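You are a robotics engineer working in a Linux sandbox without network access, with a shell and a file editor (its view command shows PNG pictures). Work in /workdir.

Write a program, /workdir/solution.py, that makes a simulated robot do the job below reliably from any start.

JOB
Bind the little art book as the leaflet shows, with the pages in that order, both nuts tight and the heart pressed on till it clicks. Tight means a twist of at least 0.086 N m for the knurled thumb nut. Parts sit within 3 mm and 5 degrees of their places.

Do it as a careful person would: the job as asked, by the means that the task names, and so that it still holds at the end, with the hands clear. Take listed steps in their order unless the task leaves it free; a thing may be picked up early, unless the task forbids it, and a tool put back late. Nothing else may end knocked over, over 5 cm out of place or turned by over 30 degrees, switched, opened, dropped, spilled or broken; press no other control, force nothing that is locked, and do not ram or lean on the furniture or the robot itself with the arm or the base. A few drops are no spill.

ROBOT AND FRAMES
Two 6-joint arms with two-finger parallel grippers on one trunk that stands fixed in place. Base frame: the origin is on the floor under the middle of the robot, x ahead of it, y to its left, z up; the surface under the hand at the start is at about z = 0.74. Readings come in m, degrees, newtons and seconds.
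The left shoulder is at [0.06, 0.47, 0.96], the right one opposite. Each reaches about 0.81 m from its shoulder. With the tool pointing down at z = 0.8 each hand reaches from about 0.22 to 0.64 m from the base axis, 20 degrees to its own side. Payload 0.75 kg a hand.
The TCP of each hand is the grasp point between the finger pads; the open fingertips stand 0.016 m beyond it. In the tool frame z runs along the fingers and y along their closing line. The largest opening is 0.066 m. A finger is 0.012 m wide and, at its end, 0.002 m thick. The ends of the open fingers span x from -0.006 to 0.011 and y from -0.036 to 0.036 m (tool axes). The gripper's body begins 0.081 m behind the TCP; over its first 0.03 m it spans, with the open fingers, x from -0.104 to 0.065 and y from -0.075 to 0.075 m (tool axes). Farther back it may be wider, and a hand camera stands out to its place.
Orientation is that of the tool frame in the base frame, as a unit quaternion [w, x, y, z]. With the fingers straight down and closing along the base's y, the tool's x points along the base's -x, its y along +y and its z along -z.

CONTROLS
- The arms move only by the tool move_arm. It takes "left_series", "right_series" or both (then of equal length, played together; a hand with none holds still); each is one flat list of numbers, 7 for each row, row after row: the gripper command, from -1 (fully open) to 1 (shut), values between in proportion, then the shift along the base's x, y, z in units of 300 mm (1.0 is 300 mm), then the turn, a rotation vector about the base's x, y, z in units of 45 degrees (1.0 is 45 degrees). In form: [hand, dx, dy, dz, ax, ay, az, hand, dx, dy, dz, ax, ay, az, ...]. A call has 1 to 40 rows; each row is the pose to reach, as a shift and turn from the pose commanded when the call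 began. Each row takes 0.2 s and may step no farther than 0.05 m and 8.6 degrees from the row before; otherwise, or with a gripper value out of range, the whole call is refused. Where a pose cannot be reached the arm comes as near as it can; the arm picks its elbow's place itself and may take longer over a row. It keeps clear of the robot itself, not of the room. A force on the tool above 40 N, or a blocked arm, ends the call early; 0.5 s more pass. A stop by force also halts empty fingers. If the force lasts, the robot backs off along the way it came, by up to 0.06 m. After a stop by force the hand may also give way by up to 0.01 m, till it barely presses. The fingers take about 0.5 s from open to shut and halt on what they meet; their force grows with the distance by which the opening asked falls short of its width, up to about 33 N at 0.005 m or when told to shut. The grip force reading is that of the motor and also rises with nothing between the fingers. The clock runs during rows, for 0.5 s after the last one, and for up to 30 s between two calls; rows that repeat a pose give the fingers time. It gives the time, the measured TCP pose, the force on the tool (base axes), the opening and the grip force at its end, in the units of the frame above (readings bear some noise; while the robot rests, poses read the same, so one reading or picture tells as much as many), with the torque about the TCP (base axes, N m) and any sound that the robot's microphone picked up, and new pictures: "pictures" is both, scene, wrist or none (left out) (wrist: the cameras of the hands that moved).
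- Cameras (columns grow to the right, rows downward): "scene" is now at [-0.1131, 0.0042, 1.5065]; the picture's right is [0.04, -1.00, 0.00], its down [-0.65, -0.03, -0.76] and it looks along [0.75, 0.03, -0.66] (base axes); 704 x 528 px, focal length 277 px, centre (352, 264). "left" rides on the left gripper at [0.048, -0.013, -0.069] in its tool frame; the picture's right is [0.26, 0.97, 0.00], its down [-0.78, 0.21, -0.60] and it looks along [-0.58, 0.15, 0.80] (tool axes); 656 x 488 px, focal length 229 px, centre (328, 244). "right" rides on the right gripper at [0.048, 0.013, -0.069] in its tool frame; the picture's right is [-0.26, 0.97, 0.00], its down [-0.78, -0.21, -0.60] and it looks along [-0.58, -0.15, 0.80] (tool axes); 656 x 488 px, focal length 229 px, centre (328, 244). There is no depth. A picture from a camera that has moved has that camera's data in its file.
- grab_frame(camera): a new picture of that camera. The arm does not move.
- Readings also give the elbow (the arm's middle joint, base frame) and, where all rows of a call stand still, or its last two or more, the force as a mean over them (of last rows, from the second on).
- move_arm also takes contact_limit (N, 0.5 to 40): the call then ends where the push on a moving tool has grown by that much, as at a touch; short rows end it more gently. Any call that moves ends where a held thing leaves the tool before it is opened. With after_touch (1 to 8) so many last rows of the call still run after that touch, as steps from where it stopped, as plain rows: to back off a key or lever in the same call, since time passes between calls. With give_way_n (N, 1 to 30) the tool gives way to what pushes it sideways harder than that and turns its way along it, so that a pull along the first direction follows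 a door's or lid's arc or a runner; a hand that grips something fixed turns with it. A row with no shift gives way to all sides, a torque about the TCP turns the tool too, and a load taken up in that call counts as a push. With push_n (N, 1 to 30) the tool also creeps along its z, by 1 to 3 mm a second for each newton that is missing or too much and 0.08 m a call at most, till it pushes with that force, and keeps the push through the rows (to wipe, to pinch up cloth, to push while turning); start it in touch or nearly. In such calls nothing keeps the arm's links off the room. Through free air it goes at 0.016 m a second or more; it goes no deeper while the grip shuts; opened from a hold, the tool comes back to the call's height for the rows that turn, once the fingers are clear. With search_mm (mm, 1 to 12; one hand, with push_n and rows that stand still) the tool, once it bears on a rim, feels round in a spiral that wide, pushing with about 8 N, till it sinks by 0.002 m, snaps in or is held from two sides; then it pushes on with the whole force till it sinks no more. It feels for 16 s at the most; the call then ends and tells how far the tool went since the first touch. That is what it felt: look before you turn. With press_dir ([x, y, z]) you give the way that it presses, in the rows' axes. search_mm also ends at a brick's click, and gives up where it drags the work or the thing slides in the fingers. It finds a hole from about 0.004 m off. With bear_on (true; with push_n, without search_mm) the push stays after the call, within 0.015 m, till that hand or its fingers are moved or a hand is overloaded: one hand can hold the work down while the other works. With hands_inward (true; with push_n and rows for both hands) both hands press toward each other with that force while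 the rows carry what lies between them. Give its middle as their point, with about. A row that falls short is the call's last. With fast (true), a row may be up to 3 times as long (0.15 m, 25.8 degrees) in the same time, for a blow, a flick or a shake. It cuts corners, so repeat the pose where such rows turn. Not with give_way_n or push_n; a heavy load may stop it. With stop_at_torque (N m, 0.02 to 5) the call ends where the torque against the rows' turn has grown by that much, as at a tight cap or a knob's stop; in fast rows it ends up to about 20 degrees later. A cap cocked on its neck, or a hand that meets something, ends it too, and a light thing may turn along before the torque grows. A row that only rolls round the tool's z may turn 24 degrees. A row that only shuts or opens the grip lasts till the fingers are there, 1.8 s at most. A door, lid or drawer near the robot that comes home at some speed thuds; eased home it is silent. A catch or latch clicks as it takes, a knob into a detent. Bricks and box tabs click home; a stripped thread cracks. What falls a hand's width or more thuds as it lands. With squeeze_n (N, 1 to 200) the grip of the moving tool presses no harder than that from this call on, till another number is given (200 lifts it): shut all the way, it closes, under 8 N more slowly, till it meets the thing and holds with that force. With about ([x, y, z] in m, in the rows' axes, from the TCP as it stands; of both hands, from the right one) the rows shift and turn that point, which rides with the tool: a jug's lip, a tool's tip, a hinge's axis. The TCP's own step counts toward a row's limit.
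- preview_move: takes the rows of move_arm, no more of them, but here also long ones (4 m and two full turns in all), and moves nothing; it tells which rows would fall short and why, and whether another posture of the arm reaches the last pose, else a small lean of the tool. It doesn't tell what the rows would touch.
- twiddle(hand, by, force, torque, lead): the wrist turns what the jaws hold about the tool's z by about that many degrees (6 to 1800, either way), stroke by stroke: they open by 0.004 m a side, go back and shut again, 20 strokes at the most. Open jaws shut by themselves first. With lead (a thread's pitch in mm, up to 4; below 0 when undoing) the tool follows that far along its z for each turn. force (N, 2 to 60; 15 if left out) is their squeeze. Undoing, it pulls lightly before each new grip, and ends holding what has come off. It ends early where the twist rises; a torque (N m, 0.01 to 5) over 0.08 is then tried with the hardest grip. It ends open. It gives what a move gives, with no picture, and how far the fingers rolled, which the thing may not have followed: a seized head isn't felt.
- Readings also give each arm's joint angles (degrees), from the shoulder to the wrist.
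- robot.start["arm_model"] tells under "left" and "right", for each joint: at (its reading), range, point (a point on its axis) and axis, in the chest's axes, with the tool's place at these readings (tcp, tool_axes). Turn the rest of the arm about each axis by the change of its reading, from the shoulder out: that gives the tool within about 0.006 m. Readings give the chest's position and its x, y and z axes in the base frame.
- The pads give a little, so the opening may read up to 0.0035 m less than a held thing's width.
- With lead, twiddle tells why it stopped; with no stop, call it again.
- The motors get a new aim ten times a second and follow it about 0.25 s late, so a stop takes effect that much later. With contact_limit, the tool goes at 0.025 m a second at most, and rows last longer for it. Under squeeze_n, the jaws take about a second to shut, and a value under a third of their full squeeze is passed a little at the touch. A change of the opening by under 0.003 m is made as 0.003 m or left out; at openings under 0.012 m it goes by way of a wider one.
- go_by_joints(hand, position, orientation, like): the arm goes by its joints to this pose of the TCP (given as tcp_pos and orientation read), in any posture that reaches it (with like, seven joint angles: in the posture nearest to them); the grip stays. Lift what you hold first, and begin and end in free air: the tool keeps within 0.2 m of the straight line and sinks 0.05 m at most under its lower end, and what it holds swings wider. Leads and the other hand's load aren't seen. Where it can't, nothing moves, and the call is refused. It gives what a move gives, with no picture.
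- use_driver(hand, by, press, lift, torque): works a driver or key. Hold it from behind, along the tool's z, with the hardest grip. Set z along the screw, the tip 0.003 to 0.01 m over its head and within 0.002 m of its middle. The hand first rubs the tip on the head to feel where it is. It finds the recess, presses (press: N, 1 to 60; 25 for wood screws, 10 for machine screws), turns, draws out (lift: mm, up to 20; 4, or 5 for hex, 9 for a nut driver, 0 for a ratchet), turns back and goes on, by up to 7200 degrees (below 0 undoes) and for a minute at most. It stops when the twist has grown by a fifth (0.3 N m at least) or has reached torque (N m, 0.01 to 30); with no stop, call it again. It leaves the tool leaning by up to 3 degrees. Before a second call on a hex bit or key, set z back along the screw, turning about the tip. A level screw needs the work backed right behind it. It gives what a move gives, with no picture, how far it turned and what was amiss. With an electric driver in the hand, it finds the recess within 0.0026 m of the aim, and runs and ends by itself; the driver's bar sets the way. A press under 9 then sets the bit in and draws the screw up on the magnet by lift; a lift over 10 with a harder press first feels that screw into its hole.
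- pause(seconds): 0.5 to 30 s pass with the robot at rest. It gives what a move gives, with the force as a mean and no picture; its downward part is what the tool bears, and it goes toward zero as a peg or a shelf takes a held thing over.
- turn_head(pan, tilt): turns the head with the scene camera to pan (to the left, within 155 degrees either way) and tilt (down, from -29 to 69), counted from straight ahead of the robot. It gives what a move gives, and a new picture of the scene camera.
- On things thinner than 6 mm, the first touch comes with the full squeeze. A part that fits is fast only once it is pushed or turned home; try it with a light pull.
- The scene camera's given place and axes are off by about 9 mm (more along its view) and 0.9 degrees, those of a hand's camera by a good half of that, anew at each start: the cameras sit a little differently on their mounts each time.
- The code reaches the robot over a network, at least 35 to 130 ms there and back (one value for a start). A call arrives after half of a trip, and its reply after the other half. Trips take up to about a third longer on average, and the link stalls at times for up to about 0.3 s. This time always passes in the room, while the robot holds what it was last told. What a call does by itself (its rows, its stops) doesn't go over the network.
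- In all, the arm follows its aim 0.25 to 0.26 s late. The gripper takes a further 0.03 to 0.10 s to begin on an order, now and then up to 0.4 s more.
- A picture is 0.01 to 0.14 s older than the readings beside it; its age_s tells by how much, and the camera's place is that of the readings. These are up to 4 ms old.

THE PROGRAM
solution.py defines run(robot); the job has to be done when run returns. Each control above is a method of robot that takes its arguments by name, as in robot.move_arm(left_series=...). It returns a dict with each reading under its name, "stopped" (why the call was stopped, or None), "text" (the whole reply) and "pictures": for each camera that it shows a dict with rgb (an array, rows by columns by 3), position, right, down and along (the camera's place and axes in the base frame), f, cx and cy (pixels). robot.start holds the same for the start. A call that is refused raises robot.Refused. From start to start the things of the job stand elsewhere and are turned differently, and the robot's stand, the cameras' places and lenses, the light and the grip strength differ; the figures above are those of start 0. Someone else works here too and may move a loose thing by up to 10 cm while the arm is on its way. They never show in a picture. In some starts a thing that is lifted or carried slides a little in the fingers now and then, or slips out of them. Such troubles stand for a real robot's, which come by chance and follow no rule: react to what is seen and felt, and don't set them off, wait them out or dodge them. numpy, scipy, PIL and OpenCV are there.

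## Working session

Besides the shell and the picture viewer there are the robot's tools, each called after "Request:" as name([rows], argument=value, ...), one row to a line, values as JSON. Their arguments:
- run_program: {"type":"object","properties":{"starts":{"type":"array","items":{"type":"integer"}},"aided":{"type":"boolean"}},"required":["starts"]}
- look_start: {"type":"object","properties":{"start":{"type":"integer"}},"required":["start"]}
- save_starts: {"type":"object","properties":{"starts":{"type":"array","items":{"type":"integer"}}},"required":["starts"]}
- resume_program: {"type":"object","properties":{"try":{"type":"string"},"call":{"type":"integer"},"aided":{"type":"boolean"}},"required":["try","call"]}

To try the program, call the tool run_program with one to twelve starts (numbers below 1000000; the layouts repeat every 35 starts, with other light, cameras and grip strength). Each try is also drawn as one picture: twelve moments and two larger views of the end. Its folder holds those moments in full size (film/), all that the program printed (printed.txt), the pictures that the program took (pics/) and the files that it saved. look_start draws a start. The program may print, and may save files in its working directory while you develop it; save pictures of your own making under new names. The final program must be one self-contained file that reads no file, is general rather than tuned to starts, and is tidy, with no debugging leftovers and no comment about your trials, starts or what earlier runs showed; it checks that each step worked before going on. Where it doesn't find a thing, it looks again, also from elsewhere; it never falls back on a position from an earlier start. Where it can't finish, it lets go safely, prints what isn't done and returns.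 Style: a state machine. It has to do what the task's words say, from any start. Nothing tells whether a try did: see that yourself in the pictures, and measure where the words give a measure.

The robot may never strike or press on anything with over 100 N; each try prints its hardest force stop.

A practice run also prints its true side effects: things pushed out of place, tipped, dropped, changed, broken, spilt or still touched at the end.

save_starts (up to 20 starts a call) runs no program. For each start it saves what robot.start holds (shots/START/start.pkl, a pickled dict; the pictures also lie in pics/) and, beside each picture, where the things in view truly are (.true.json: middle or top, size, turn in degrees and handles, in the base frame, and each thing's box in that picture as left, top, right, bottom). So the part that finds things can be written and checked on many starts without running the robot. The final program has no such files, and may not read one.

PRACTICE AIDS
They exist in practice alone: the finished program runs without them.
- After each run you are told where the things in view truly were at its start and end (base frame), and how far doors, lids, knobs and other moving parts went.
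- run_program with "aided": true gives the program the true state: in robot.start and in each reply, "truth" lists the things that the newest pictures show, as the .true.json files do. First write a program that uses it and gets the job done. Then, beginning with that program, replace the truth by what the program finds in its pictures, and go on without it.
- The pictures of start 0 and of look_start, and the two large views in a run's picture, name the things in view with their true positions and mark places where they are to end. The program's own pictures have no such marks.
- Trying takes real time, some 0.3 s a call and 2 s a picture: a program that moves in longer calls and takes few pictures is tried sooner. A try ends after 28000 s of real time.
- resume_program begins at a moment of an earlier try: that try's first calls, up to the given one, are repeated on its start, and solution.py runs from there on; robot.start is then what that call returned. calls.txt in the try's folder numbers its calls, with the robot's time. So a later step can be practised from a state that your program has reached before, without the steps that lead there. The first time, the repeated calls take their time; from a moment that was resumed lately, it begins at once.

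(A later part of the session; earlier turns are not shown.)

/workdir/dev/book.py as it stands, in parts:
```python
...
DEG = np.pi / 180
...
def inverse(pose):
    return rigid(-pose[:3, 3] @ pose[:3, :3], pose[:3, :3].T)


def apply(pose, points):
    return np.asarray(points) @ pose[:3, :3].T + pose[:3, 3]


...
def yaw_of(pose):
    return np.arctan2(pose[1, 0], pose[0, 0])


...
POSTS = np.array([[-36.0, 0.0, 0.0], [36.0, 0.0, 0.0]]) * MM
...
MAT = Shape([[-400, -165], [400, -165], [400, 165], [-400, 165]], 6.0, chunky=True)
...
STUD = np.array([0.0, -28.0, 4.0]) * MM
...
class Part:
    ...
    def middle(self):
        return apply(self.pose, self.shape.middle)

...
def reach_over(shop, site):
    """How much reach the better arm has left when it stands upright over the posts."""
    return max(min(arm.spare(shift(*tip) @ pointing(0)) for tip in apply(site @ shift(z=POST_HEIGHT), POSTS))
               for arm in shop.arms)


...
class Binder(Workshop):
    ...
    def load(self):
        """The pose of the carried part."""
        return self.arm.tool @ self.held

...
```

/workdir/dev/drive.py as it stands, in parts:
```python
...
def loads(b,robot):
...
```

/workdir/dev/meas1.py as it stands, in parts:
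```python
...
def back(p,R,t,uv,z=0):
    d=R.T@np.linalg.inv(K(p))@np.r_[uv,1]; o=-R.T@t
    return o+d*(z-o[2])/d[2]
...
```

View /tmp/leaf.png

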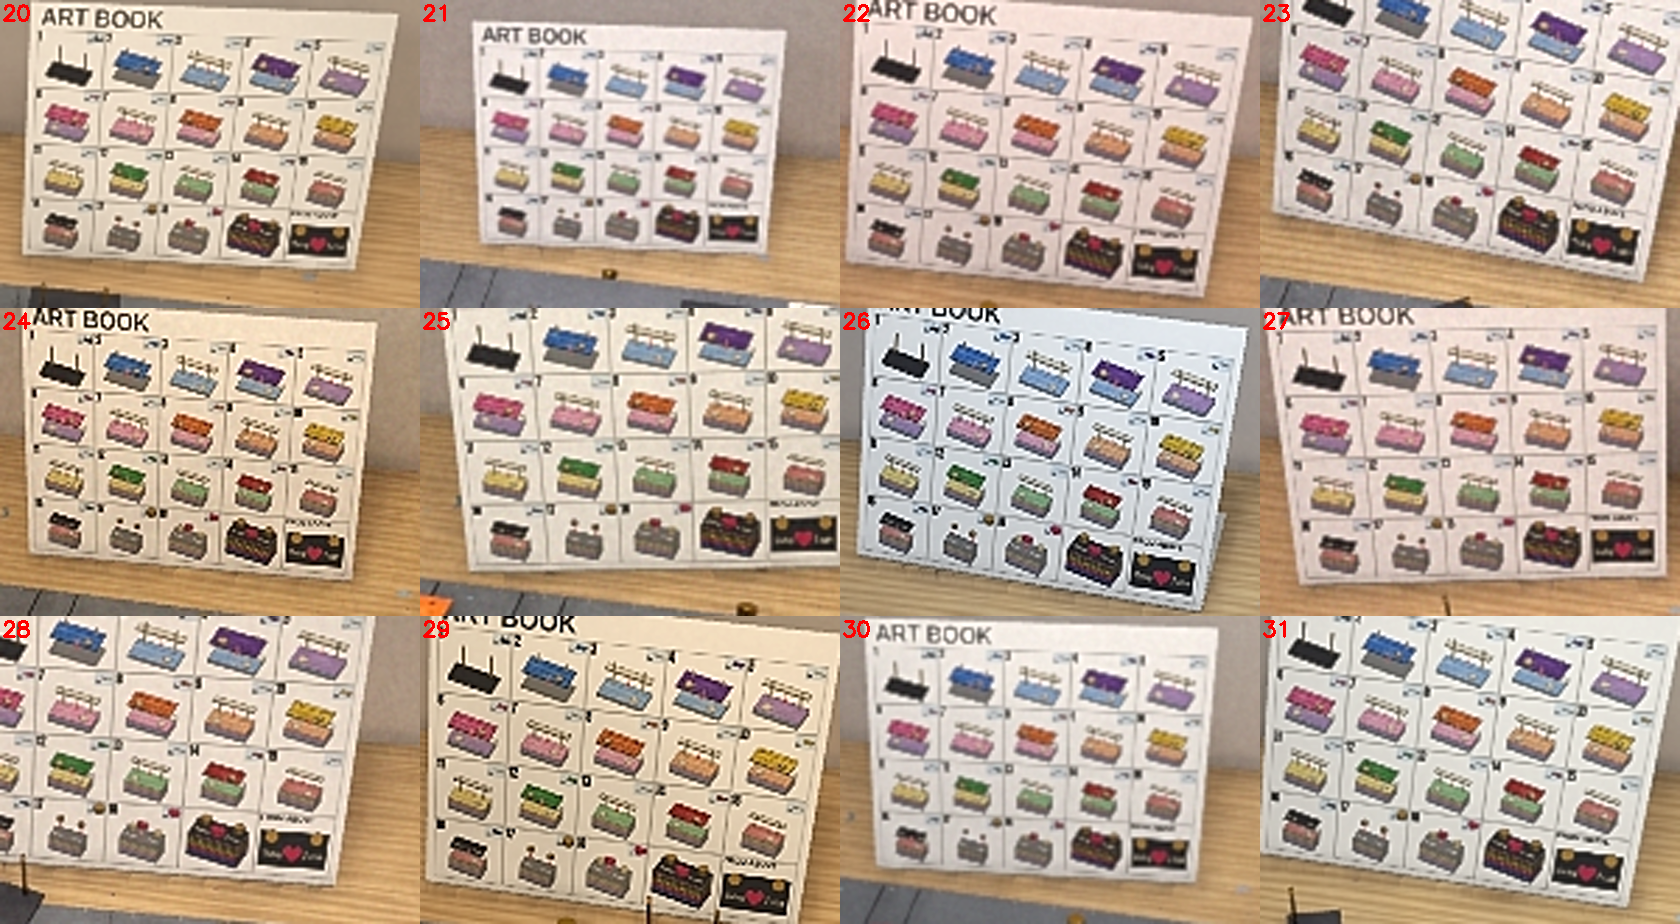

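View /tmp/end.png

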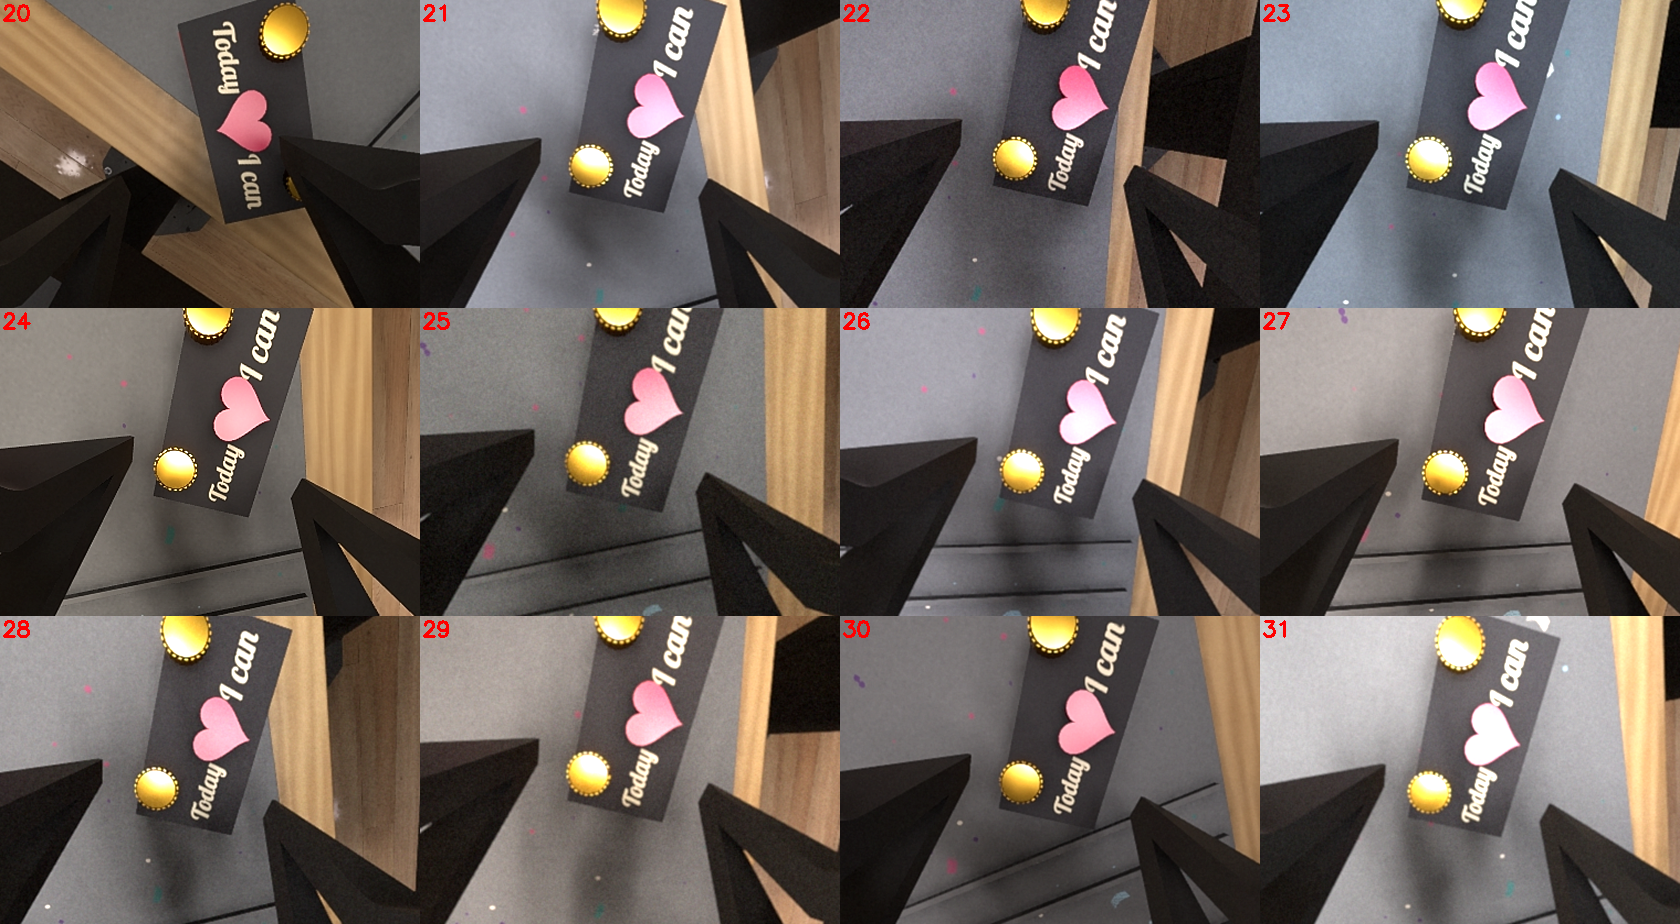

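```bash
cd /workdir; for s in 21 22 23 24; do echo "=== $s"; grep -v "examine\|grain\|tilt" runs/061_start$s/notes.txt | grep -B7 -A9 SETBACK | cut -c1-170; done
```

```text
=== 21
      home 0.35 [-0.86 -0.37 -4.69]
      home 0.25 [-0.58 -0.35 -3.28]
      home 0.25 [-0.31 -0.2   0.92]
    homed right 3.3 [-0.31 -0.2   0.92] [-0.09 -0.14  0.1 ]
  sunk 0.09 [ 0.09  0.11 -0.09]
   STOPPED stopped in row 2 (right hand): the held thing left the tool; the commanded pose is now the measured one []
  gripped 0.0 25.6
SETBACK DRAG Setback('the fingers have not closed on the front cover') 
@ 767 RECOVER 877
@ 769 SEARCH 878
  searched 0.12 5 []
@ 785 LOCATE 892
  located [-0.13 -0.47 -1.41] [-0.2   0.65  0.26]
@ 790 PLAN 896
PLAN front cover right DRAG [589.99 -23.56 756.48] [520.01 -21.82 757.04] 2.67
@ 790 LOOK 898
  seen [ 0.37 -0.36  0.13] [-0.09  1.72  0.12]
=== 22
  lifted 57.2
@ 635 THREAD 708
  in hand 72 0.9 [ 0.01  0.03 -1.06  0.12 -0.09  0.15]
  beside 94.58 [-18. -24.  20.] -0.0
  in hand 73 0.91 [-0.16  0.06 -1.05  0.07  0.05  0.16]
  posts [0.24 0.82] [ 0.06 -0.49  2.51] -1.52
  book 1 13 0.76 [ 0.37 -0.34 -1.26] [ 0.44  0.62 -0.75]
SETBACK THREAD Setback('the book is not where it was') 
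@ 638 RECOVER 712
@ 639 THREAD 714
  in hand 75 0.94 [-0.21  0.03 -1.08 -0.04  0.14  0.11]
  beside 94.65 [72. 54. 20.] 0.0
  in hand 73 0.91 [-0.03  0.04 -1.04  0.16 -0.12  0.2 ]
  book 1 41 0.84 [ 0.24 -0.34 -1.02] [ 0.12  1.31 -0.92]
  posts [0.76 0.59] [-0.21 -0.28 -0.8 ] 0.97
      home 1.5 [ -4.31  -2.4  -13.74]
      home 0.7 [-0.69 -0.72 -7.94]
=== 23
    homed right 1.5 [ 0.37 -0.48  0.24] [ 0.1  -0.12  0.01]
  sunk -1.04 [0.49 0.64 1.04]
@ 771 PLAN 829
PLAN spacer right BIND [ 267.42 -201.58  757.08] [346.74  61.47 800.5 ] 0.34
@ 771 LOOK 829
  seen [-2.55 -0.5  -0.37] [ 0.57  0.55 -0.17]
@ 777 PICK 836
SETBACK PICK Setback('there is no room for the hand') 
@ 778 RECOVER 837
@ 779 SEARCH 838
  searched 0.12 5 []
@ 794 LOCATE 851
  located [-0.16  0.31 -1.4 ] [-0.17 -0.76  0.29]
@ 800 PLAN 858
PLAN spacer right BIND [ 264.71 -202.    757.04] [346.58  61.78 800.5 ] 0.46
@ 800 LOOK 858
  seen [ 0.31 -0.24 -0.04] [ 0.33  1.67 -0.08]
=== 24
      home 1.5 [ -2.27  -4.62 -17.27]
      home 0.7 [-1.02 -0.77 -9.71]
      home 0.35 [-0.7  -0.95 -3.82]
      home 0.25 [-0.16 -0.34 -1.93]
      home 0.25 [1.01 0.64 1.85]
    homed left 3.5 [1.01 0.64 1.85] [-0.3  -0.33  0.04]
  sunk 4.24 [-0.37 -0.49 -4.24]
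SETBACK PICK Setback('the fingers do not get round the spacer') 
@ 471 RECOVER 533
@ 472 SEARCH 534
  searched 0.12 5 []
@ 488 LOCATE 547
  located [-0.24 -0.07 -0.67] [-0.04  0.14  0.02]
@ 494 PLAN 555
PLAN spacer left BIND [390.16 -94.72 757.2 ] [389.65 270.04 781.  ] 0.63
@ 494 LOOK 555
  seen [ 0.52 -0.27  0.12] [0.2  0.63 0.03]
```

```bash
cd /workdir; for s in 30 31; do echo "=== $s"; grep -v "examine\|grain\|tilt" runs/061_start$s/notes.txt | grep -B6 -A10 SETBACK | cut -c1-150; done; for s in 25 26 27; do echo "=== $s"; grep -B5 -A1 "^@.*SEARCH" runs/061_start$s/notes.txt | cut -c1-150; done; grep -h "^site" runs/061*/notes.txt
```

```text
=== 30
      home 0.7 [ -3.32  -1.58 -15.2 ]
      home 0.35 [-4.21  0.27 -9.9 ]
      home 0.25 [-5.84  0.41 -6.38]
      home 0.25 [-3.99  0.41  2.94]
    homed left 16.4 [-3.99  0.41  2.94] [2.24 0.7  0.4 ]
      home 1.5 [ -3.44  -2.53 -30.55]
SETBACK PICK Setback('something holds the hand up') 
@ 98 RECOVER 225
@ 99 SEARCH 226
  searched 0.12 5 []
@ 115 LOCATE 243
  located [ 0.16 -0.01 -0.86] [-0.36  0.16 -0.02]
@ 121 PLAN 250
PLAN nut left SET_DOWN [252.27 -61.58 755.08] [325.67 120.16 758.6 ] 0.69
@ 121 LOOK 252
  seen [-0.35 -1.17 -2.72] [-7.4  -1.71 -0.53]
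@ 126 PICK 258
--
      home 0.7 [ -4.22  -0.46 -13.18]
      home 0.35 [ -5.41  -0.81 -12.72]
      home 0.25 [-6.36 -1.26 -7.99]
      home 0.25 [-3.44  0.29  3.13]
    homed left 7.1 [-3.44  0.29  3.13] [2.16 2.49 0.71]
      home 1.5 [ -9.16  -2.44 -48.75]
SETBACK PICK Setback('something holds the hand up') 
@ 921 RECOVER 925
@ 922 SEARCH 925
  searched 0.12 5 []
@ 938 LOCATE 941
  located [ 0.27  0.37 -1.19] [ 0.03  1.17 -0.07]
@ 944 PLAN 945
PLAN front cover left BIND [539.19  17.34 757.32] [425.95 240.15 804.5 ] 1.44
@ 944 LOOK 945
  seen [-1.04 -0.61 -0.52] [-1.07  0.3   0.02]
@ 949 PICK 948
=== 31
      home 0.7 [-1.61 -0.   -6.39]
      home 0.35 [ 0.26 -0.04 -3.49]
      home 0.25 [ 0.76 -0.06 -0.78]
      home 0.25 [ 0.27 -0.03 -0.68]
    homed left 1.5 [ 0.35  0.02 -0.49] [-0.2  -0.09 -0.04]
  sunk 4.78 [ 0.47 -0.11 -4.78]
SETBACK PICK Setback('the fingers do not get round the heart') 
@ 1492 RECOVER 2448
@ 1493 SEARCH 2452
  searched 0.12 5 []
@ 1508 LOCATE 2463
  located [ 0.27 -0.46 -3.46] [1.16 2.52 0.01]
@ 1513 PLAN 2467
PLAN heart left BIND [283.53 115.62 757.47] [328.21  58.71 812.  ] 0.44
@ 1513 LOOK 2467
  seen [ 0.11  0.13 -0.13] [0.   0.   0.73]
@ 1518 PICK 2473
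--
      home 0.7 [-2.24 -1.44 -6.76]
      home 0.35 [-0.18 -0.36 -3.86]
      home 0.25 [ 1.02  0.34 -1.14]
      home 0.25 [1.01 0.36 0.25]
    homed left 1.5 [1.01 0.36 0.25] [-0.27 -0.22 -0.07]
  sunk 3.36 [ 0.49 -0.59 -3.36]
SETBACK PICK Setback('the fingers do not get round the heart') 
@ 1527 RECOVER 2478
@ 1528 SEARCH 2482
  searched 0.12 5 []
@ 1543 LOCATE 2494
  located [ 0.07 -0.36 -3.44] [1.15 2.63 0.  ]
@ 1548 PLAN 2498
PLAN heart left BIND [283.3  115.44 758.08] [328.32  58.6  812.  ] 0.44
@ 1548 LOOK 2498
  seen [ 0.04 -0.37  0.11] [0.   0.   1.45]
@ 1553 PICK 2506
=== 25
   examine nut 6 121 0.7 [3.41] [609.47 285.08 755.82] [ 1.15 12.51  0.13]
   examine nut 6 94 0.53 [2.95] [663.98 145.36 753.28] [ 5.14 31.06  1.44]
   examine heart 6 99 0.57 [3.08] [392.65 251.88 757.  ] [ 2.73 -0.01 38.09]
lost ['back cover']
@ 78 PLAN 190
@ 78 SEARCH 190
   examine heart 3 67 0.74 [3.25] [392.33 251.85 757.08] [-2.37 -0.4  38.25]
--
  in hand 57 0.71 [-0.04  0.11 -1.58  0.32 -0.26 -0.02]
  beside 63.25 [-36. -48.  20.] -0.0
   STOPPED stopped in row 5 (left hand): the held thing left the tool; the commanded pose is now the measured one []
SETBACK THREAD Setback('a move was cut short: stopped in row 5 (left hand): the held thing left the tool; the commanded pose is now the measured one')
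@ 542 RECOVER 601
@ 545 SEARCH 602
   examine red page 3 176 0.75 [7.14 1.98] [525.51 518.38 755.13] [ -0.15  -0.22 -90.38]
=== 26
lost ['nut']
@ 78 LOCATE 185
   examine back cover 2 132 0.94 [3.7  1.82] [501.45 226.93 750.93] [  -0.15   -0.13 -123.3 ]
  located [-0.19  0.06 -1.07] [-0.03  0.2  -0.05]
@ 84 PLAN 194
@ 84 SEARCH 194
   examine back cover 3 114 0.69 [3.83 1.85] [501.66 226.8  751.09] [  -0.31   -0.73 -123.49]
=== 27
  started [ 2.31 -1.4  -1.97]
@ 907 PLAN 1191
@ 907 TIGHTEN 1191
  book 1 118 0.82 [ 0.73 -1.32 -1.5 ] [-0.26  0.03 -0.65]
  nut 23 0.36 [-35.74   0.24  15.64] 316
@ 913 SEARCH 1201
   examine front cover 4 146 0.72 [1.71 2.05 2.11 2.12] [457.98 257.37 800.02] [  0.23   0.13 -80.83]
--
   released [] []
@ 1541 LOCATE 2782
   examine front cover 2 94 0.67 [1.89 1.74 2.11 2.1 ] [442.18 250.2  798.72] [  -1.73   -1.16 -105.01]
  located [-2.67  0.39 -2.78] [-0.7   1.96 -2.03]
@ 1546 PLAN 2785
@ 1546 SEARCH 2785
   examine front cover 5 157 0.62 [1.98 1.79 2.09 2.11] [442.13 250.33 799.44] [  -1.55   -0.14 -105.43]
site [333.81 -57.42 751.78]
site [375.79 101.53 751.84]
site [316.41  38.48 751.64]
site [325.37  65.94 751.58]
site [375.34 271.02 751.72]
site [451.67 247.1  751.58]
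site [412.54 245.14 751.66]
site [452.84 256.68 751.79]
site [357.74 166.43 751.74]
site [349.97  62.32 751.6 ]
site [405.87 245.99 751.66]
site [340.9   54.38 751.62]
```

```bash
cd /workdir; sed -n '150,434p' src/a_core.py
```

```text
        self.note(robot.start)
        self.lose_aim()

    # Kinematics

    def chain(self, q):
        """The frames of the six joints for the ideal arm; the last one is the tool's."""
        base = shift(*self.shoulder) @ turn("z", -self.sign * q[0])
        upper = base @ turn("y", q[1])
        elbow = upper @ shift(*UPPER_ARM) @ turn("y", q[2])
        fore = elbow @ shift(z=FOREARM) @ turn("z", -self.sign * q[3])
        wrist = fore @ turn("y", q[4])
        return base, upper, elbow, fore, wrist, wrist @ shift(z=HAND) @ turn("z", -self.sign * q[5])

    def ideal_joints(self, tool):
        wrist = tool[:3, 3] - HAND * tool[:3, 2] - self.shoulder
        span, upper = np.linalg.norm(wrist), np.linalg.norm(UPPER_ARM)
        kink = np.arctan2(UPPER_ARM[0], UPPER_ARM[2])
        bend = np.arccos(np.clip((span**2 - upper**2 - FOREARM**2) / (2 * upper * FOREARM), -1, 1))
        pan = np.arctan2(wrist[1], wrist[0])
        lift = (np.arccos(wrist[2] / span) - kink
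                - np.arctan2(FOREARM * np.sin(bend), upper + FOREARM * np.cos(bend)))
        rest = (turn("z", pan) @ turn("y", lift + bend + kink))[:3, :3].T @ tool[:3, :3]
        return np.array([-self.sign * pan, lift, bend + kink,
                         -self.sign * np.arctan2(rest[1, 2], rest[0, 2]),
                         np.arccos(np.clip(rest[2, 2], -1, 1)),
                         -self.sign * np.arctan2(rest[2, 1], -rest[2, 0])])

    def footing(self, flaws):
        return shift(*self.shoulder) @ nudge(flaws[6:12]) @ shift(*-self.shoulder)

    def tool_at(self, q, flaws=None):
        """Where the tool truly is when the joints read q."""
        flaws = self.flaws if flaws is None else flaws
        return self.footing(flaws) @ self.chain(q + flaws[:6])[-1]

    def camera_in_tool(self):
        return moved(self.mount, self.flaws[12:])

    def camera_at(self, q, flaws):
        return self.tool_at(q, flaws) @ moved(self.mount, flaws[12:])

    def joints_for(self, tool):
        """The joint readings that truly put the tool there."""
        return self.ideal_joints(inverse(self.footing(self.flaws)) @ tool) - self.flaws[:6]

    def spare(self, tool):
        """How much reach is left at that pose; negative where the arm cannot get there."""
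        q = self.joints_for(tool)
        margins = np.minimum(q - self.limits[0], self.limits[1] - q)
        if np.delete(margins, 1).min() < 4 * DEG:
            return -1.0
        wrist = apply(inverse(self.footing(self.flaws)) @ tool, [0, 0, -HAND])
        return min(WRIST_REACH - np.linalg.norm(wrist - self.shoulder),
                   WRIST_REACH - np.linalg.norm(self.chain(q)[3][:3, 3] - self.shoulder) + 6 * MM,
                   0.3 * (margins[1] - 0.7 * DEG), 0.2 * (q[4] - 9 * DEG))

    def outward(self, tool):
        """The level direction from the shoulder to the wrist."""
        way = (apply(tool, [0, 0, -HAND]) - self.shoulder) * [1, 1, 0]
        return way / np.linalg.norm(way)

    def drawn_in(self, tool):
        """That pose, moved toward the shoulder if it lies a little out of reach."""
        return shift(*self.outward(tool) * 1.3 * np.clip(self.spare(tool), -0.1, 0)) @ tool

    @property
    def tool(self):
        return self.tool_at(self.joints)

    def torques(self, frames, point, weight):
        """What a weight at a point does about each joint's axis."""
        axes = [frame[:3, 1] if k in (1, 2, 4) else -self.sign * frame[:3, 2] for k, frame in enumerate(frames)]
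        return (axes * np.cross(point - np.array(frames)[:, :3, 3], [0, 0, -weight])).sum(1)

    def lag(self, q, sense):
        """How far each joint's aim has to lie beyond q while the joint runs in that sense."""
        frames = self.chain(q)
        _, shoulder, elbow, wrist, *_ = (frame[:3, 3] for frame in frames)
        centres = (shoulder + elbow) / 2, (elbow + wrist) / 2, apply(frames[4], [0, 0, 0.08])
        load = sum(self.torques(frames, centre, 9.81 * mass) * (np.arange(6) < joints)
                   for mass, centre, joints in zip(LINK_MASSES, centres, (2, 3, 5)))
        extra = ((1 + sense) * self.extra_lag[1] + (1 - sense) * self.extra_lag[-1]) / 2
        return SAG[0] + SAG[1] * load + sense * (FRICTION[0] + FRICTION[1] * abs(load)) + extra

    # Moves

    def note(self, reply):
        """Take in a reply. Joint angles and tool pose are both rounded, so they are fitted together."""
        self.reply = reply
        q = np.delete(reply[self.side + "_joint angles"], 2) * DEG
        here, rounding = self.chain(q)[-1], np.array([0.1 * MM] * 3 + [0.115 * DEG] * 3)
        slopes = np.array([gap(here, self.chain(q + 1e-4 * unit)[-1]) / 1e-4 / rounding for unit in np.eye(6)]).T
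        miss = gap(here, shift(*self.bias) @ pose_read(reply, self.side)) / rounding
        self.joints = q + np.linalg.solve(slopes.T @ slopes + np.eye(6) / (0.1 * DEG) ** 2, slopes.T @ miss)
        self.opening = reply[self.side + "_grip_width"]
        self.force = np.array(reply[self.side + "_force"])  #DEV
        self.clicked |= any(sound in reply["text"] for sound in ("click", "snap"))
        if [l for l in reply["text"].split("\n") if "heard" in l]:  #DEV
            log("  SOUND", [l for l in reply["text"].split("\n") if not l.startswith(("left", "right", "chest", "head", "t:"))], [k for k in reply if not k.startswith(("left", "right"))])  #DEV
        return reply

    def photograph(self):
        """Take a picture. The camera's place in it shows by how much the tool's reading is biased."""
        picture = self.robot.grab_frame(camera=self.side)["pictures"][self.side]
        self.pictures += 1
        bias = gap(pose_read(self.reply, self.side), camera_given(picture) @ inverse(self.mount))[:3]
        self.bias += (np.clip(bias, -2 * MM, 2 * MM) - self.bias) / self.pictures
        return picture

    def lose_aim(self):
        """Rows count from the motors' last aim. After a stop it can only be estimated."""
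        self.sense, self.preload, self.aim_known = np.zeros(6), 0.0, False
        self.aim = self.chain(self.joints + self.lag(self.joints, self.sense))[-1]

    def take_aim(self):
        """Give the arm an absolute aim at its present place, so that later rows have a known origin."""
        self.lose_aim()
        self.aim_known = True
        x, y, z, w = Rotation.from_matrix(self.aim[:3, :3]).as_quat().tolist()
        self.note(self.robot.go_by_joints(hand=self.side, position=self.aim[:3, 3].tolist(), orientation=[w, x, y, z]))

    def play(self, aims, **options):
        """Play aims (poses of the ideal arm) as rows. Returns whether they ran without a stop on torque."""
        for first in range(0, len(aims), 40):
            rows = []
            for aim in aims[first:first + 40]:
                step = gap(self.aim, aim) / ([0.3] * 3 + [45 * DEG] * 3)
                rows += [float(self.grip), *np.round(step, 7).tolist()]
            self.note(self.robot.move_arm(**{self.side + "_series": rows}, **options))
            self.aim = aim
            stopped = self.reply["stopped"] or "out of reach" in self.reply["text"] and "out of reach"
            if stopped:
                log("   STOPPED", stopped, [line for line in self.reply["text"].split("\n") if "reach" in line])  #DEV
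                self.lose_aim()
                if "torque grew" in stopped:
                    return False
                raise Setback("a move was cut short: " + stopped)
        return True

    def line(self, start, end, shares):
        """Poses on the straight way between two others; the tool turns as the joints take it."""
        first, last = self.joints_for(start), self.joints_for(end)
        return [rigid(start[:3, 3] + share * (end - start)[:3, 3], self.tool_at(first + share * (last - first))[:3, :3])
                for share in shares]

    def glide(self, *goals, speed=0.12):
        """Take the tool along straight lines through true poses; good to a millimetre or two."""
        aims, here, self.preload = [self.aim], self.tool, 0.0
        q = start = last = self.joints
        for goal in goals:
            way, change = (goal - here)[:3, 3], self.joints_for(goal) - self.joints_for(here)
            rows = int(max(np.linalg.norm(way) / (0.2 * speed), abs(change).max() / (6 * DEG))) + 2
            for pose in self.line(here, goal, (1 - np.cos(np.linspace(0, np.pi, rows + 1)[1:])) / 2):
                q = self.joints_for(pose)
                running = abs(q - last) > 0.05 * DEG
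                self.sense, last = np.where(running, np.sign(q - last), self.sense), np.where(running, q, last)
                origin = aims[-1]
                step = gap(origin, self.chain(q + self.lag(q, self.sense))[-1])
                pieces = int(max(np.linalg.norm(step[:3]) / 0.045, np.linalg.norm(step[3:]) / (8 * DEG))) + 1
                aims += [moved(origin, step * (k + 1) / pieces) for k in range(pieces)]
            here = goal
        self.play(aims[1:])
        miss = np.clip(q - self.joints, -0.4 * DEG, 0.4 * DEG) * (abs(q - start) > 0.5 * DEG)
        for sense, extra in self.extra_lag.items():
            extra += 0.15 * miss * (self.sense == sense)

    def rise(self, height):
        self.glide(self.drawn_in(shift(z=height) @ self.tool), speed=0.07)

    def creep(self, step):
        """Shift the aim without turning it. The motors follow that far more finely than a turn,
        provided that the joints already run in that sense."""
        ideal = self.chain(self.joints)[-1]
        probes = [self.ideal_joints(shift(*unit * MM) @ ideal) for unit in np.eye(3)]
        slopes = np.array([self.tool_at(q)[:3, 3] - self.tool[:3, 3] for q in probes]).T / MM
        before = self.joints
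        self.play([shift(*np.linalg.solve(slopes, step)) @ self.aim])
        self.sense = np.where(abs(self.joints - before) > 0.15 * DEG, np.sign(self.joints - before), self.sense)

    def approach(self, tool):
        """Axes (outward, sideways, up) for coming down to a pose, and how steep the way has to be
        for the shoulder and the forearm's roll to run as they will in a descent after it."""
        outward = self.outward(tool)
        axes = np.array([outward, np.cross([0, 0, 1], outward), [0, 0, 1]])
        above = shift(*np.array([2, 0, 20]) * MM @ axes) @ tool
        out, side, up = (self.joints_for(above) - self.joints_for(shift(*-axis * MM) @ above) for axis in axes)
        axes[1] *= 1 if side[3] * up[3] > 0 else -1
        return axes, np.clip(1.3 * out[1] / max(-up[1], 1e-5), 1.5, 30)

    def home_in(self, goal, held, tolerance, tries=6):
        """Bring the frame `held` (given in the tool) onto goal. It comes down from one side, so that
        no joint has to reverse on the way or in a descent after it. Returns the sideways miss."""
        tool = goal @ inverse(held)
        axes, steepness = self.approach(tool)
        slant = np.array([min(1, 4 / steepness), 0.8, min(4, steepness)]) * MM
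        for left in reversed(range(tries)):
            self.glide(*(shift(*(lead * slant + [0, 0, rise * MM]) @ axes) @ tool for lead, rise in ((6.5, 11), (3, 7))),
                       speed=0.06)
            if left and abs(gap(self.tool @ held, goal)[5]) > tolerance / (50 * MM):
                continue
            for lead, rise in (1.5, 4.5), (0.7, 2.5), (0.35, 1), *[(0.25, -0.25 * min(4, steepness))] * 2:
                miss = axes @ gap(self.tool @ held, goal)[:3]
                step = np.minimum(miss + lead * slant + [0, 0, rise * MM], 0)
                step[0] = max(step[0], step[2] / steepness)
                log("      home", lead, miss * 1000)  #DEV
                if step[2] < -0.6 * MM:
                    height = self.tool[2, 3] + step[2]
                    self.creep(step @ axes)
                    if self.tool[2, 3] > height + 8 * MM:
                        raise Setback("something holds the hand up")
            miss = np.hypot(*gap(self.tool @ held, goal)[:2])
            log("    homed", self.side, round(steepness, 1), axes @ gap(self.tool @ held, goal)[:3] * 1000, gap(self.tool @ held, goal)[3:] / DEG)  #DEV
            if miss < tolerance:
                break
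        return miss

    def sink(self, depth, stride=5 * MM):
        """Go straight down by depth, or till something bears the hand. Returns what is left of the way."""
        goal = self.tool[2, 3] - depth
        while (left := self.tool[2, 3] - goal) > 0.5 * MM and self.preload < 3 * MM:
            step = min(left, stride)
            self.creep([0, 0, -step])
            self.preload = max(0.0, self.preload + step - left + self.tool[2, 3] - goal)
        return self.tool[2, 3] - goal

    def ease(self):
        """Take back a push, so that the hand stays where it is when it lets go."""
        if self.preload > 1.5 * MM:
            self.creep([0, 0, self.preload])
        self.preload = 0.0

    def wiggle(self, angle):
        """Roll the wrist to and fro, all else staying as it is."""
        height = self.tool[2, 3]
        self.play([self.aim @ turn("z", share * angle) for share in (1, 1, 0, -1, -1, 0, 1, 1, 0, -1, -1, 0)])
        self.preload = min(2 * MM, max(0.0, self.preload + self.tool[2, 3] - height))

    def bear_down(self, force, depth=0.0):
        """Push straight down with about that force on what the tool rests on, or will within depth."""
        q = self.joints_for(shift(z=-depth) @ self.tool)
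        frames = self.chain(q + self.flaws[:6])
        self.sense, self.preload = np.zeros(6), 0.0
        q += self.lag(q, self.sense) + COMPLIANCE * self.torques(frames, frames[-1][:3, 3], force)
        step = gap(self.aim, self.chain(q)[-1])
        rows = int(np.linalg.norm(step[:3]) / (3 * MM)) + 1
        self.play([moved(self.aim, step * (k + 1) / rows) for k in range(rows)])

    @property
    def twist(self):
        """The torque against screwing in, with the wrist's own friction."""
        return -np.dot(self.reply[self.side + "_ft_torque"], pose_read(self.reply, self.side)[:3, 2])

    def wound_back(self, tool):
        """That pose with the wrist rolled back as far as it goes, ready to screw something in."""
        return tool @ turn("z", self.sign * self.joints_for(tool)[5] - ROLL_RANGE)

    @property
    def roll_left(self):
        return ROLL_RANGE + self.sign * self.joints[5]

    def roll(self, angle, step, **options):
        """Roll the wrist as for screwing in. Returns whether it ran without a stop on torque."""
        rolls = np.linspace(0, angle, int(angle / step) + 2)[1:]
        return self.play([self.aim @ turn("z", roll) for roll in rolls], **options)

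    def work_fingers(self, grip, rolls=(0.0, 0.0), **options):
        """Move the fingers, the hand staying in place. One that presses on something may count as short of its pose then."""
        self.grip = grip
        try:
            self.play([self.aim @ turn("z", roll) for roll in rolls], **options)
        except Setback:
            self.take_aim()

    def set_opening(self, opening, **options):
        self.work_fingers(float(np.clip(1 - 2 * opening / FULL_OPENING, -1, 1)), **options)

    def squeeze(self, force):
        self.work_fingers(1.0, squeeze_n=force)

    def grips(self, width):
        return self.grip == 1 and -4 * MM < self.opening - width < 2.5 * MM

    def release(self, **options):
        self.set_opening(self.opening + 14 * MM, **options)
```

```bash
cd /workdir; grep -n -A22 "^@ 1548 LOOK" runs/061_start31/notes.txt | grep -v "examine" | cut -c1-150; sed -n '1,60p' <<< "$(grep -A14 '^@ 1541 LOCATE' runs/061_start27/notes.txt | cut -c1-150)"; cat > /tmp/a.py <<'EOF'
import pickle,numpy as np
np.set_printoptions(precision=1,suppress=True,linewidth=200)
for s,a,b,side in (31,1486,1493,'left'),(31,1521,1528,'left'),(31,1556,1566,'left'),(24,465,472,'left'):
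    L=pickle.load(open(f'/workdir/runs/061_start{s}/rec.pkl','rb')); print('==',s)
    for i in range(a,b):
        n,kw,r=L[i]
        if n=='move_arm':
            ser=np.array(kw[side+'_series']).reshape(-1,7); print(i,len(ser),ser[-1,1:4]*300,np.array(r[side+'_tcp_pos'])*1000,r[side+'_force'],r[side+'_joint angles'],r['stopped'])
EOF
cd dev; python3 /tmp/a.py
```

```text
1123:@ 1548 LOOK 2498
1125-  seen [ 0.04 -0.37  0.11] [0.   0.   1.45]
1126-@ 1553 PICK 2506
1127-      home 1.5 [ -3.41  -2.65 -12.24]
1128-      home 0.7 [-0.8  -0.57 -6.33]
1129-      home 0.35 [-0.8  -0.57 -3.22]
1130-      home 0.25 [-0.65 -0.6  -1.02]
1131-      home 0.25 [ 0.2  -0.24  0.19]
1132-    homed left 1.5 [ 0.2  -0.24  0.19] [-0.06 -0.01  0.1 ]
1133-  sunk -1.19 [-0.07 -0.14  1.19]
1134-  gripped 29.0 23.2
1135-  lifted 29.0
1136-@ 1566 PRESS 2524
1137-  in hand 17 0.74 [-0.4   0.1   1.94 -0.2   1.24  0.67]
1138-  book 1 45 0.8 [ 1.67 -1.43 -3.16] [ 1.18  1.86 -0.95]
1139-      home 1.5 [ -4.66  -3.25 -16.82]
1140-      home 0.7 [-2.47 -1.69 -9.22]
1141-      home 0.35 [-0.81 -1.26 -4.92]
1142-      home 0.25 [-0.02  0.78 -2.33]
1143-      home 0.25 [-0.2   1.04 -0.33]
1144-    homed left 3.4 [-0.2   1.04 -0.33] [0.35 0.2  0.24]
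1145-      home 1.5 [ -3.81  -2.76 -17.5 ]
@ 1541 LOCATE 2782
   examine front cover 2 94 0.67 [1.89 1.74 2.11 2.1 ] [442.18 250.2  798.72] [  -1.73   -1.16 -105.01]
  located [-2.67  0.39 -2.78] [-0.7   1.96 -2.03]
@ 1546 PLAN 2785
@ 1546 SEARCH 2785
   examine front cover 5 157 0.62 [1.98 1.79 2.09 2.11] [442.13 250.33 799.44] [  -1.55   -0.14 -105.43]
   examine heart 3 56 0.6 [3.02] [375.56 273.47 757.58] [  0.57   0.33 -45.36]
  searched 0.12 5 []
@ 1561 LOCATE 2795
   examine front cover 2 115 0.82 [2.   1.7  2.04 2.02] [442.17 250.18 799.07] [  -2.22   -0.57 -105.24]
  located [ 0.04 -0.14 -2.43] [0.04 2.29 0.18]
@ 1566 PLAN 2798
PLAN heart left SET_DOWN [373.86 271.84 757.56] [355.24 257.38 756.29] 1.41
@ 1566 LOOK 2799
   examine heart 2 42 0.68 [2.82] [375.85 272.9  757.92] [ -0.43   4.85 -44.64]
== 31
1486 1 [ 0.4  2.9 -5.1] [285.7 122.  781.7] [0.1, -1.5, 1.8] [55.3, 28.6, 0.0, 106.8, 5.4, 42.3, -53.6] None
1487 1 [-0.5  0.7 -2.8] [284.6 123.5 778.8] [-0.9, -1.2, 1.0] [55.3, 28.8, 0.0, 107.3, 5.5, 41.8, -53.7] None
1488 1 [ 0. -0. -2.] [284.3 123.9 776.1] [0.1, -0.3, 1.5] [55.3, 29.2, 0.0, 107.3, 5.6, 41.6, -53.7] None
1489 1 [ 0.  -0.  -0.8] [284.6 123.5 776. ] [0.0, -0.1, 1.9] [55.2, 29.2, 0.0, 107.3, 5.6, 41.4, -53.7] None
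1490 1 [ 0.  -0.  -0.7] [284.6 123.6 775.8] [0.2, -0.5, 1.0] [55.2, 29.2, 0.0, 107.3, 5.6, 41.4, -53.7] None
1491 1 [ 0. -0. -5.] [284.6 123.6 772.6] [-1.6, 1.4, 4.4] [55.2, 29.6, 0.0, 107.5, 5.7, 40.6, -53.8] None
1492 1 [ 0. -0. -5.] [284.3 123.4 770.1] [-3.9, 3.0, 10.7] [55.2, 30.0, 0.0, 107.5, 5.9, 40.2, -54.0] None
== 31
1521 5 [ -0.3  -3.9 -18.6] [284.6 120.3 786.7] [0.7, -1.3, 1.3] [55.5, 28.1, 0.0, 106.5, 5.4, 43.3, -52.3] None
1522 1 [ 0.3  1.5 -3.9] [285.1 121.  782.8] [0.7, -1.3, 1.4] [55.4, 28.6, 0.0, 106.7, 5.5, 42.6, -52.6] None
1523 1 [-0.2  1.8 -3.2] [284.8 123.3 779.9] [0.6, -0.8, 0.7] [55.2, 28.7, 0.0, 107.2, 5.6, 42.0, -52.8] None
1524 1 [ 0.1  0.  -2.3] [284.7 124.7 777.2] [0.6, -0.3, 1.4] [55.2, 29.0, 0.0, 107.4, 5.6, 41.6, -52.9] None
1525 1 [ 0.  -0.  -1.1] [284.7 124.7 775.8] [0.4, 0.0, 1.7] [55.1, 29.2, 0.0, 107.4, 5.6, 41.4, -52.9] None
1526 1 [ 0. -0. -5.] [284.6 124.6 771.6] [-0.2, 0.0, 3.2] [55.1, 29.7, 0.0, 107.5, 5.7, 40.7, -53.0] None
1527 1 [ 0. -0. -5.] [284.5 124.2 769.4] [-4.2, 2.6, 7.7] [55.1, 30.0, 0.0, 107.6, 5.9, 40.3, -53.0] None
== 31
1556 5 [ -0.   -3.9 -18.6] [284.5 118.7 789.1] [0.8, 0.1, 1.6] [55.7, 27.8, 0.0, 106.4, 5.1, 43.4, -51.2] None
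1557 1 [ 0.1  2.4 -5.5] [284.7 122.  783.2] [0.1, 0.2, 0.9] [55.4, 28.3, 0.0, 107.1, 5.3, 42.3, -52.0] None
1558 1 [-0.   0.1 -2.8] [284.7 122.  780.1] [0.8, -0.8, 2.1] [55.4, 28.7, 0.0, 107.1, 5.4, 41.8, -52.1] None
1559 1 [-0.   0.5 -1.7] [284.6 122.1 777.9] [-0.3, -1.3, 0.6] [55.4, 29.0, 0.0, 107.2, 5.4, 41.5, -52.1] None
1560 1 [ 0.1  0.5 -1. ] [284.4 123.  776.7] [0.0, -1.4, 0.6] [55.3, 29.1, 0.0, 107.4, 5.5, 41.2, -52.3] None
1561 1 [ 0. -0. -5.] [284.9 123.5 772. ] [-0.5, 0.0, 1.6] [55.3, 29.7, 0.0, 107.4, 5.6, 40.6, -52.4] None
1562 1 [ 0. -0. -5.] [284.7 123.1 769.6] [-3.3, 3.1, 7.5] [55.3, 30.0, 0.0, 107.5, 5.7, 40.1, -52.4] None
1563 1 [ 0.  -0.  -2.7] [284.8 123.1 765.7] [-2.3, 1.3, 5.6] [55.3, 30.6, 0.0, 107.5, 5.8, 39.5, -52.5] None
1564 1 [-0.   0.   1.7] [284.7 123.2 765.5] [-1.8, 0.6, 3.7] [55.3, 30.6, 0.0, 107.5, 5.8, 39.5, -52.6] None
1565 2 [0. 0. 0.] [285.1 123.3 764.9] [0.2, -1.2, 6.1] [55.3, 30.6, 0.0, 107.6, 5.7, 39.3, -52.8] None
== 24
465 3 [-18.9 -38.2  -1.9] [393.1 -86.  809.5] [-4.1, 5.0, 1.7] [53.2, 56.0, 0.0, 53.2, 26.3, 49.0, 128.4] None
466 5 [  2.5   2.8 -19.5] [393.  -90.  796.4] [-0.4, -1.1, 2.0] [53.5, 57.8, 0.0, 52.3, 26.4, 47.7, 128.6] None
467 1 [ 2.4  2.6 -7.5] [395.4 -86.7 788.8] [0.8, -0.4, 0.9] [53.1, 58.3, 0.0, 52.7, 26.9, 47.1, 127.7] None
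468 1 [ 0.   0.4 -4.8] [395.1 -86.6 782.9] [-0.1, -1.0, 1.0] [53.1, 58.9, 0.0, 52.7, 27.1, 46.7, 127.3] None
469 1 [ 0.3  0.7 -1.6] [395.3 -85.8 781. ] [0.5, -0.7, 0.7] [53.1, 58.9, 0.0, 53.1, 27.3, 46.3, 127.0] None
470 1 [ 0.1  0.1 -1.9] [395.4 -84.3 777.2] [-0.2, 0.2, 1.4] [53.0, 59.2, 0.0, 53.1, 27.4, 46.3, 126.9] None
471 1 [ 0. -0. -5.] [395.9 -85.  775.3] [1.2, -2.0, 0.7] [52.9, 59.4, 0.0, 53.3, 27.7, 45.6, 126.3] None
```

```bash
cd /workdir/dev; cat > z5.py <<'EOF'
# how near the mat's edge the book is at the start and at the end
from m1 import *
from drive import loads
import glob,sys
for d in sorted(sum((glob.glob(f'/workdir/runs/{r}_start*') for r in sys.argv[1:]),[])):
    try: C=pickle.load(open(d+'/ck.pkl','rb')); jobs=[loads(C[k][2],None)[0] for k in ([i for i,c in enumerate(C) if c[1]=='SCREW'][0],-1)]
    except Exception as e: print(d[-12:],'-'); continue
    out=[]
    for j in jobs:
        p=apply(inverse(j.mat)@j.back.pose,np.r_[[STUD*[1,1,0]],POSTS]); out+=[np.round((MAT.size/2-abs(p[:,:2])).min(1)*1000),np.round(j.back.middle[:2]*1000),round(yaw_of(j.back.pose)/DEG),round(reach_over(j,j.back.pose)*1000)]
    print(d.split('/')[-1],*out)
EOF
python3 z5.py 061 055 054 051
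```

```text
051_start71 [38. 63. 70.] [293.  63.] -83 85 [52. 91. 66.] [306.  62.] -109 80
051_start72 [37. 61. 69.] [302.  75.] -88 89 [38. 76. 53.] [302.  74.] -112 91
051_start74 [39. 63. 71.] [317. 329.] -83 106 [24. 57. 47.] [303. 328.] -97 105
051_start75 [33. 57. 64.] [293.  71.] -87 92 [26. 65. 37.] [285.  81.] -115 108
051_start76 [31. 57. 61.] [342.  41.] -86 38 [28. 67. 41.] [339.  35.] -109 37
051_start78 [25. 52. 54.] [326. 111.] -88 106 [24. 66. 29.] [323. 140.] -121 134
051_start79 [23. 48. 54.] [292.  58.] -88 81 [33. 77. 33.] [301.  82.] -129 106
051_start82 [30. 57. 59.] [294. -69.] -87 87 [20. 59. 32.] [ 284. -101.] -110 121
051_start83 [25. 48. 57.] [307.  44.] -79 59 [22. 57. 41.] [304.  44.] -100 61
051_start84 [35. 63. 63.] [325.  37.] -90 41 [22. 66. 23.] [311.  48.] -127 66
051_start87 [ 89. 115. 120.] [373. 286.] -87 118 [44. 84. 55.] [328. 295.] -115 109
051_start88 [108. 131. 141.] [377. 267.] -80 122 [ 83. 118. 103.] [352. 271.] -101 119
054_start110 -
054_start114 [24. 51. 53.] [293.  56.] -90 79 [25. 64. 39.] [295.  77.] -112 99
/054_start70 -
054_start73 [36. 62. 65.] [319.  37.] -86 46 [43. 85. 50.] [324.  58.] -118 66
054_start77 [138. 150. 152.] [365. 272.] -69 116 [140. 160. 165.] [368. 277.] -96 123
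054_start78 [25. 52. 55.] [325. 108.] -87 103 [35. 74. 48.] [334. 123.] -111 115
054_start80 [33. 57. 65.] [304.  52.] -85 67 [29. 70. 38.] [298.  54.] -118 76
054_start81 [42. 70. 71.] [276.  41.] -90 69 [40. 82. 47.] [273.  39.] -120 73
054_start85 [49. 77. 77.] [273.  98.] -93 125 [31. 70. 42.] [256. 119.] -116 133
054_start86 [47. 71. 78.] [294. 131.] -81 134 [24. 64. 36.] [270. 156.] -110 129
054_start87 [ 97. 121. 128.] [380. 285.] -85 119 [134. 163. 162.] [417. 267.] -92 137
054_start89 [111. 139. 140.] [395. 260.] -90 125 [-15. -18. -58.] [255. 317.] 124 71
055_start106 [19. 45. 49.] [274.  68.] -85 98 [ 8. 46. 23.] [263.  64.] -108 101
055_start107 [31. 56. 62.] [295.  67.] -89 85 [31. 69. 46.] [294.  67.] -112 88
055_start108 [32. 56. 65.] [316.  24.] -82 37 [30. 64. 51.] [313.  30.] -100 43
055_start109 -
055_start110 -
055_start112 [142. 152. 148.] [369. 261.] -68 118 [137. 162. 162.] [365. 253.] -87 123
055_start116 [40. 67. 70.] [273.  32.] -88 63 [28. 66. 43.] [261.  29.] -109 66
055_start118 -
055_start123 [108. 133. 139.] [377. 269.] -83 122 [ 99. 133. 120.] [367. 269.] -98 123
055_start70 [ 72.  97. 102.] [439. 149.] -85 56 [ 68. 107.  83.] [435. 156.] -108 70
055_start87 [ 96. 119. 128.] [380. 289.] -84 119 [ 80. 116.  98.] [364. 299.] -105 118
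055_start89 [112. 137. 142.] [395. 261.] -87 124 [102. 139. 119.] [385. 282.] -106 122
061_start20 [22. 47. 51.] [315. -47.] -86 58 [13. 57. 11.] [305. -87.] -130 104
061_start21 [32. 60. 60.] [368.  96.] -91 70 [40. 83. 47.] [376. 119.] -121 92
061_start22 [53. 77. 84.] [314.  19.] -84 35 [41. 77. 60.] [303.  20.] -103 43
061_start23 [101. 127. 131.] [326.  60.] -89 62 [ 94. 130. 112.] [319.  58.] -106 66
061_start24 [64. 91. 94.] [355. 269.] -90 117 [59. 99. 70.] [348. 253.] -116 124
061_start25 [108. 134. 138.] [445. 249.] -90 113 [ 94. 135. 105.] [430. 247.] -117 136
061_start26 [ 79. 100. 113.] [406. 248.] -78 140 [ 64. 100.  82.] [391. 248.] -103 146
061_start27 [145. 164. 151.] [438. 256.] -80 119 [130. 163. 148.] [423. 255.] -105 140
061_start28 [58. 82. 90.] [346. 173.] -84 139 [45. 86. 54.] [332. 206.] -117 143
061_start29 [ 84. 110. 114.] [349.  47.] -87 41 [ 75. 113.  92.] [340.  64.] -108 63
061_start30 [116. 146. 143.] [407. 240.] -94 128 [104. 148. 106.] [394. 261.] -128 126
061_start31 [115. 143. 143.] [341.  50.] -89 46 [110. 153. 116.] [335.  55.] -119 60
```

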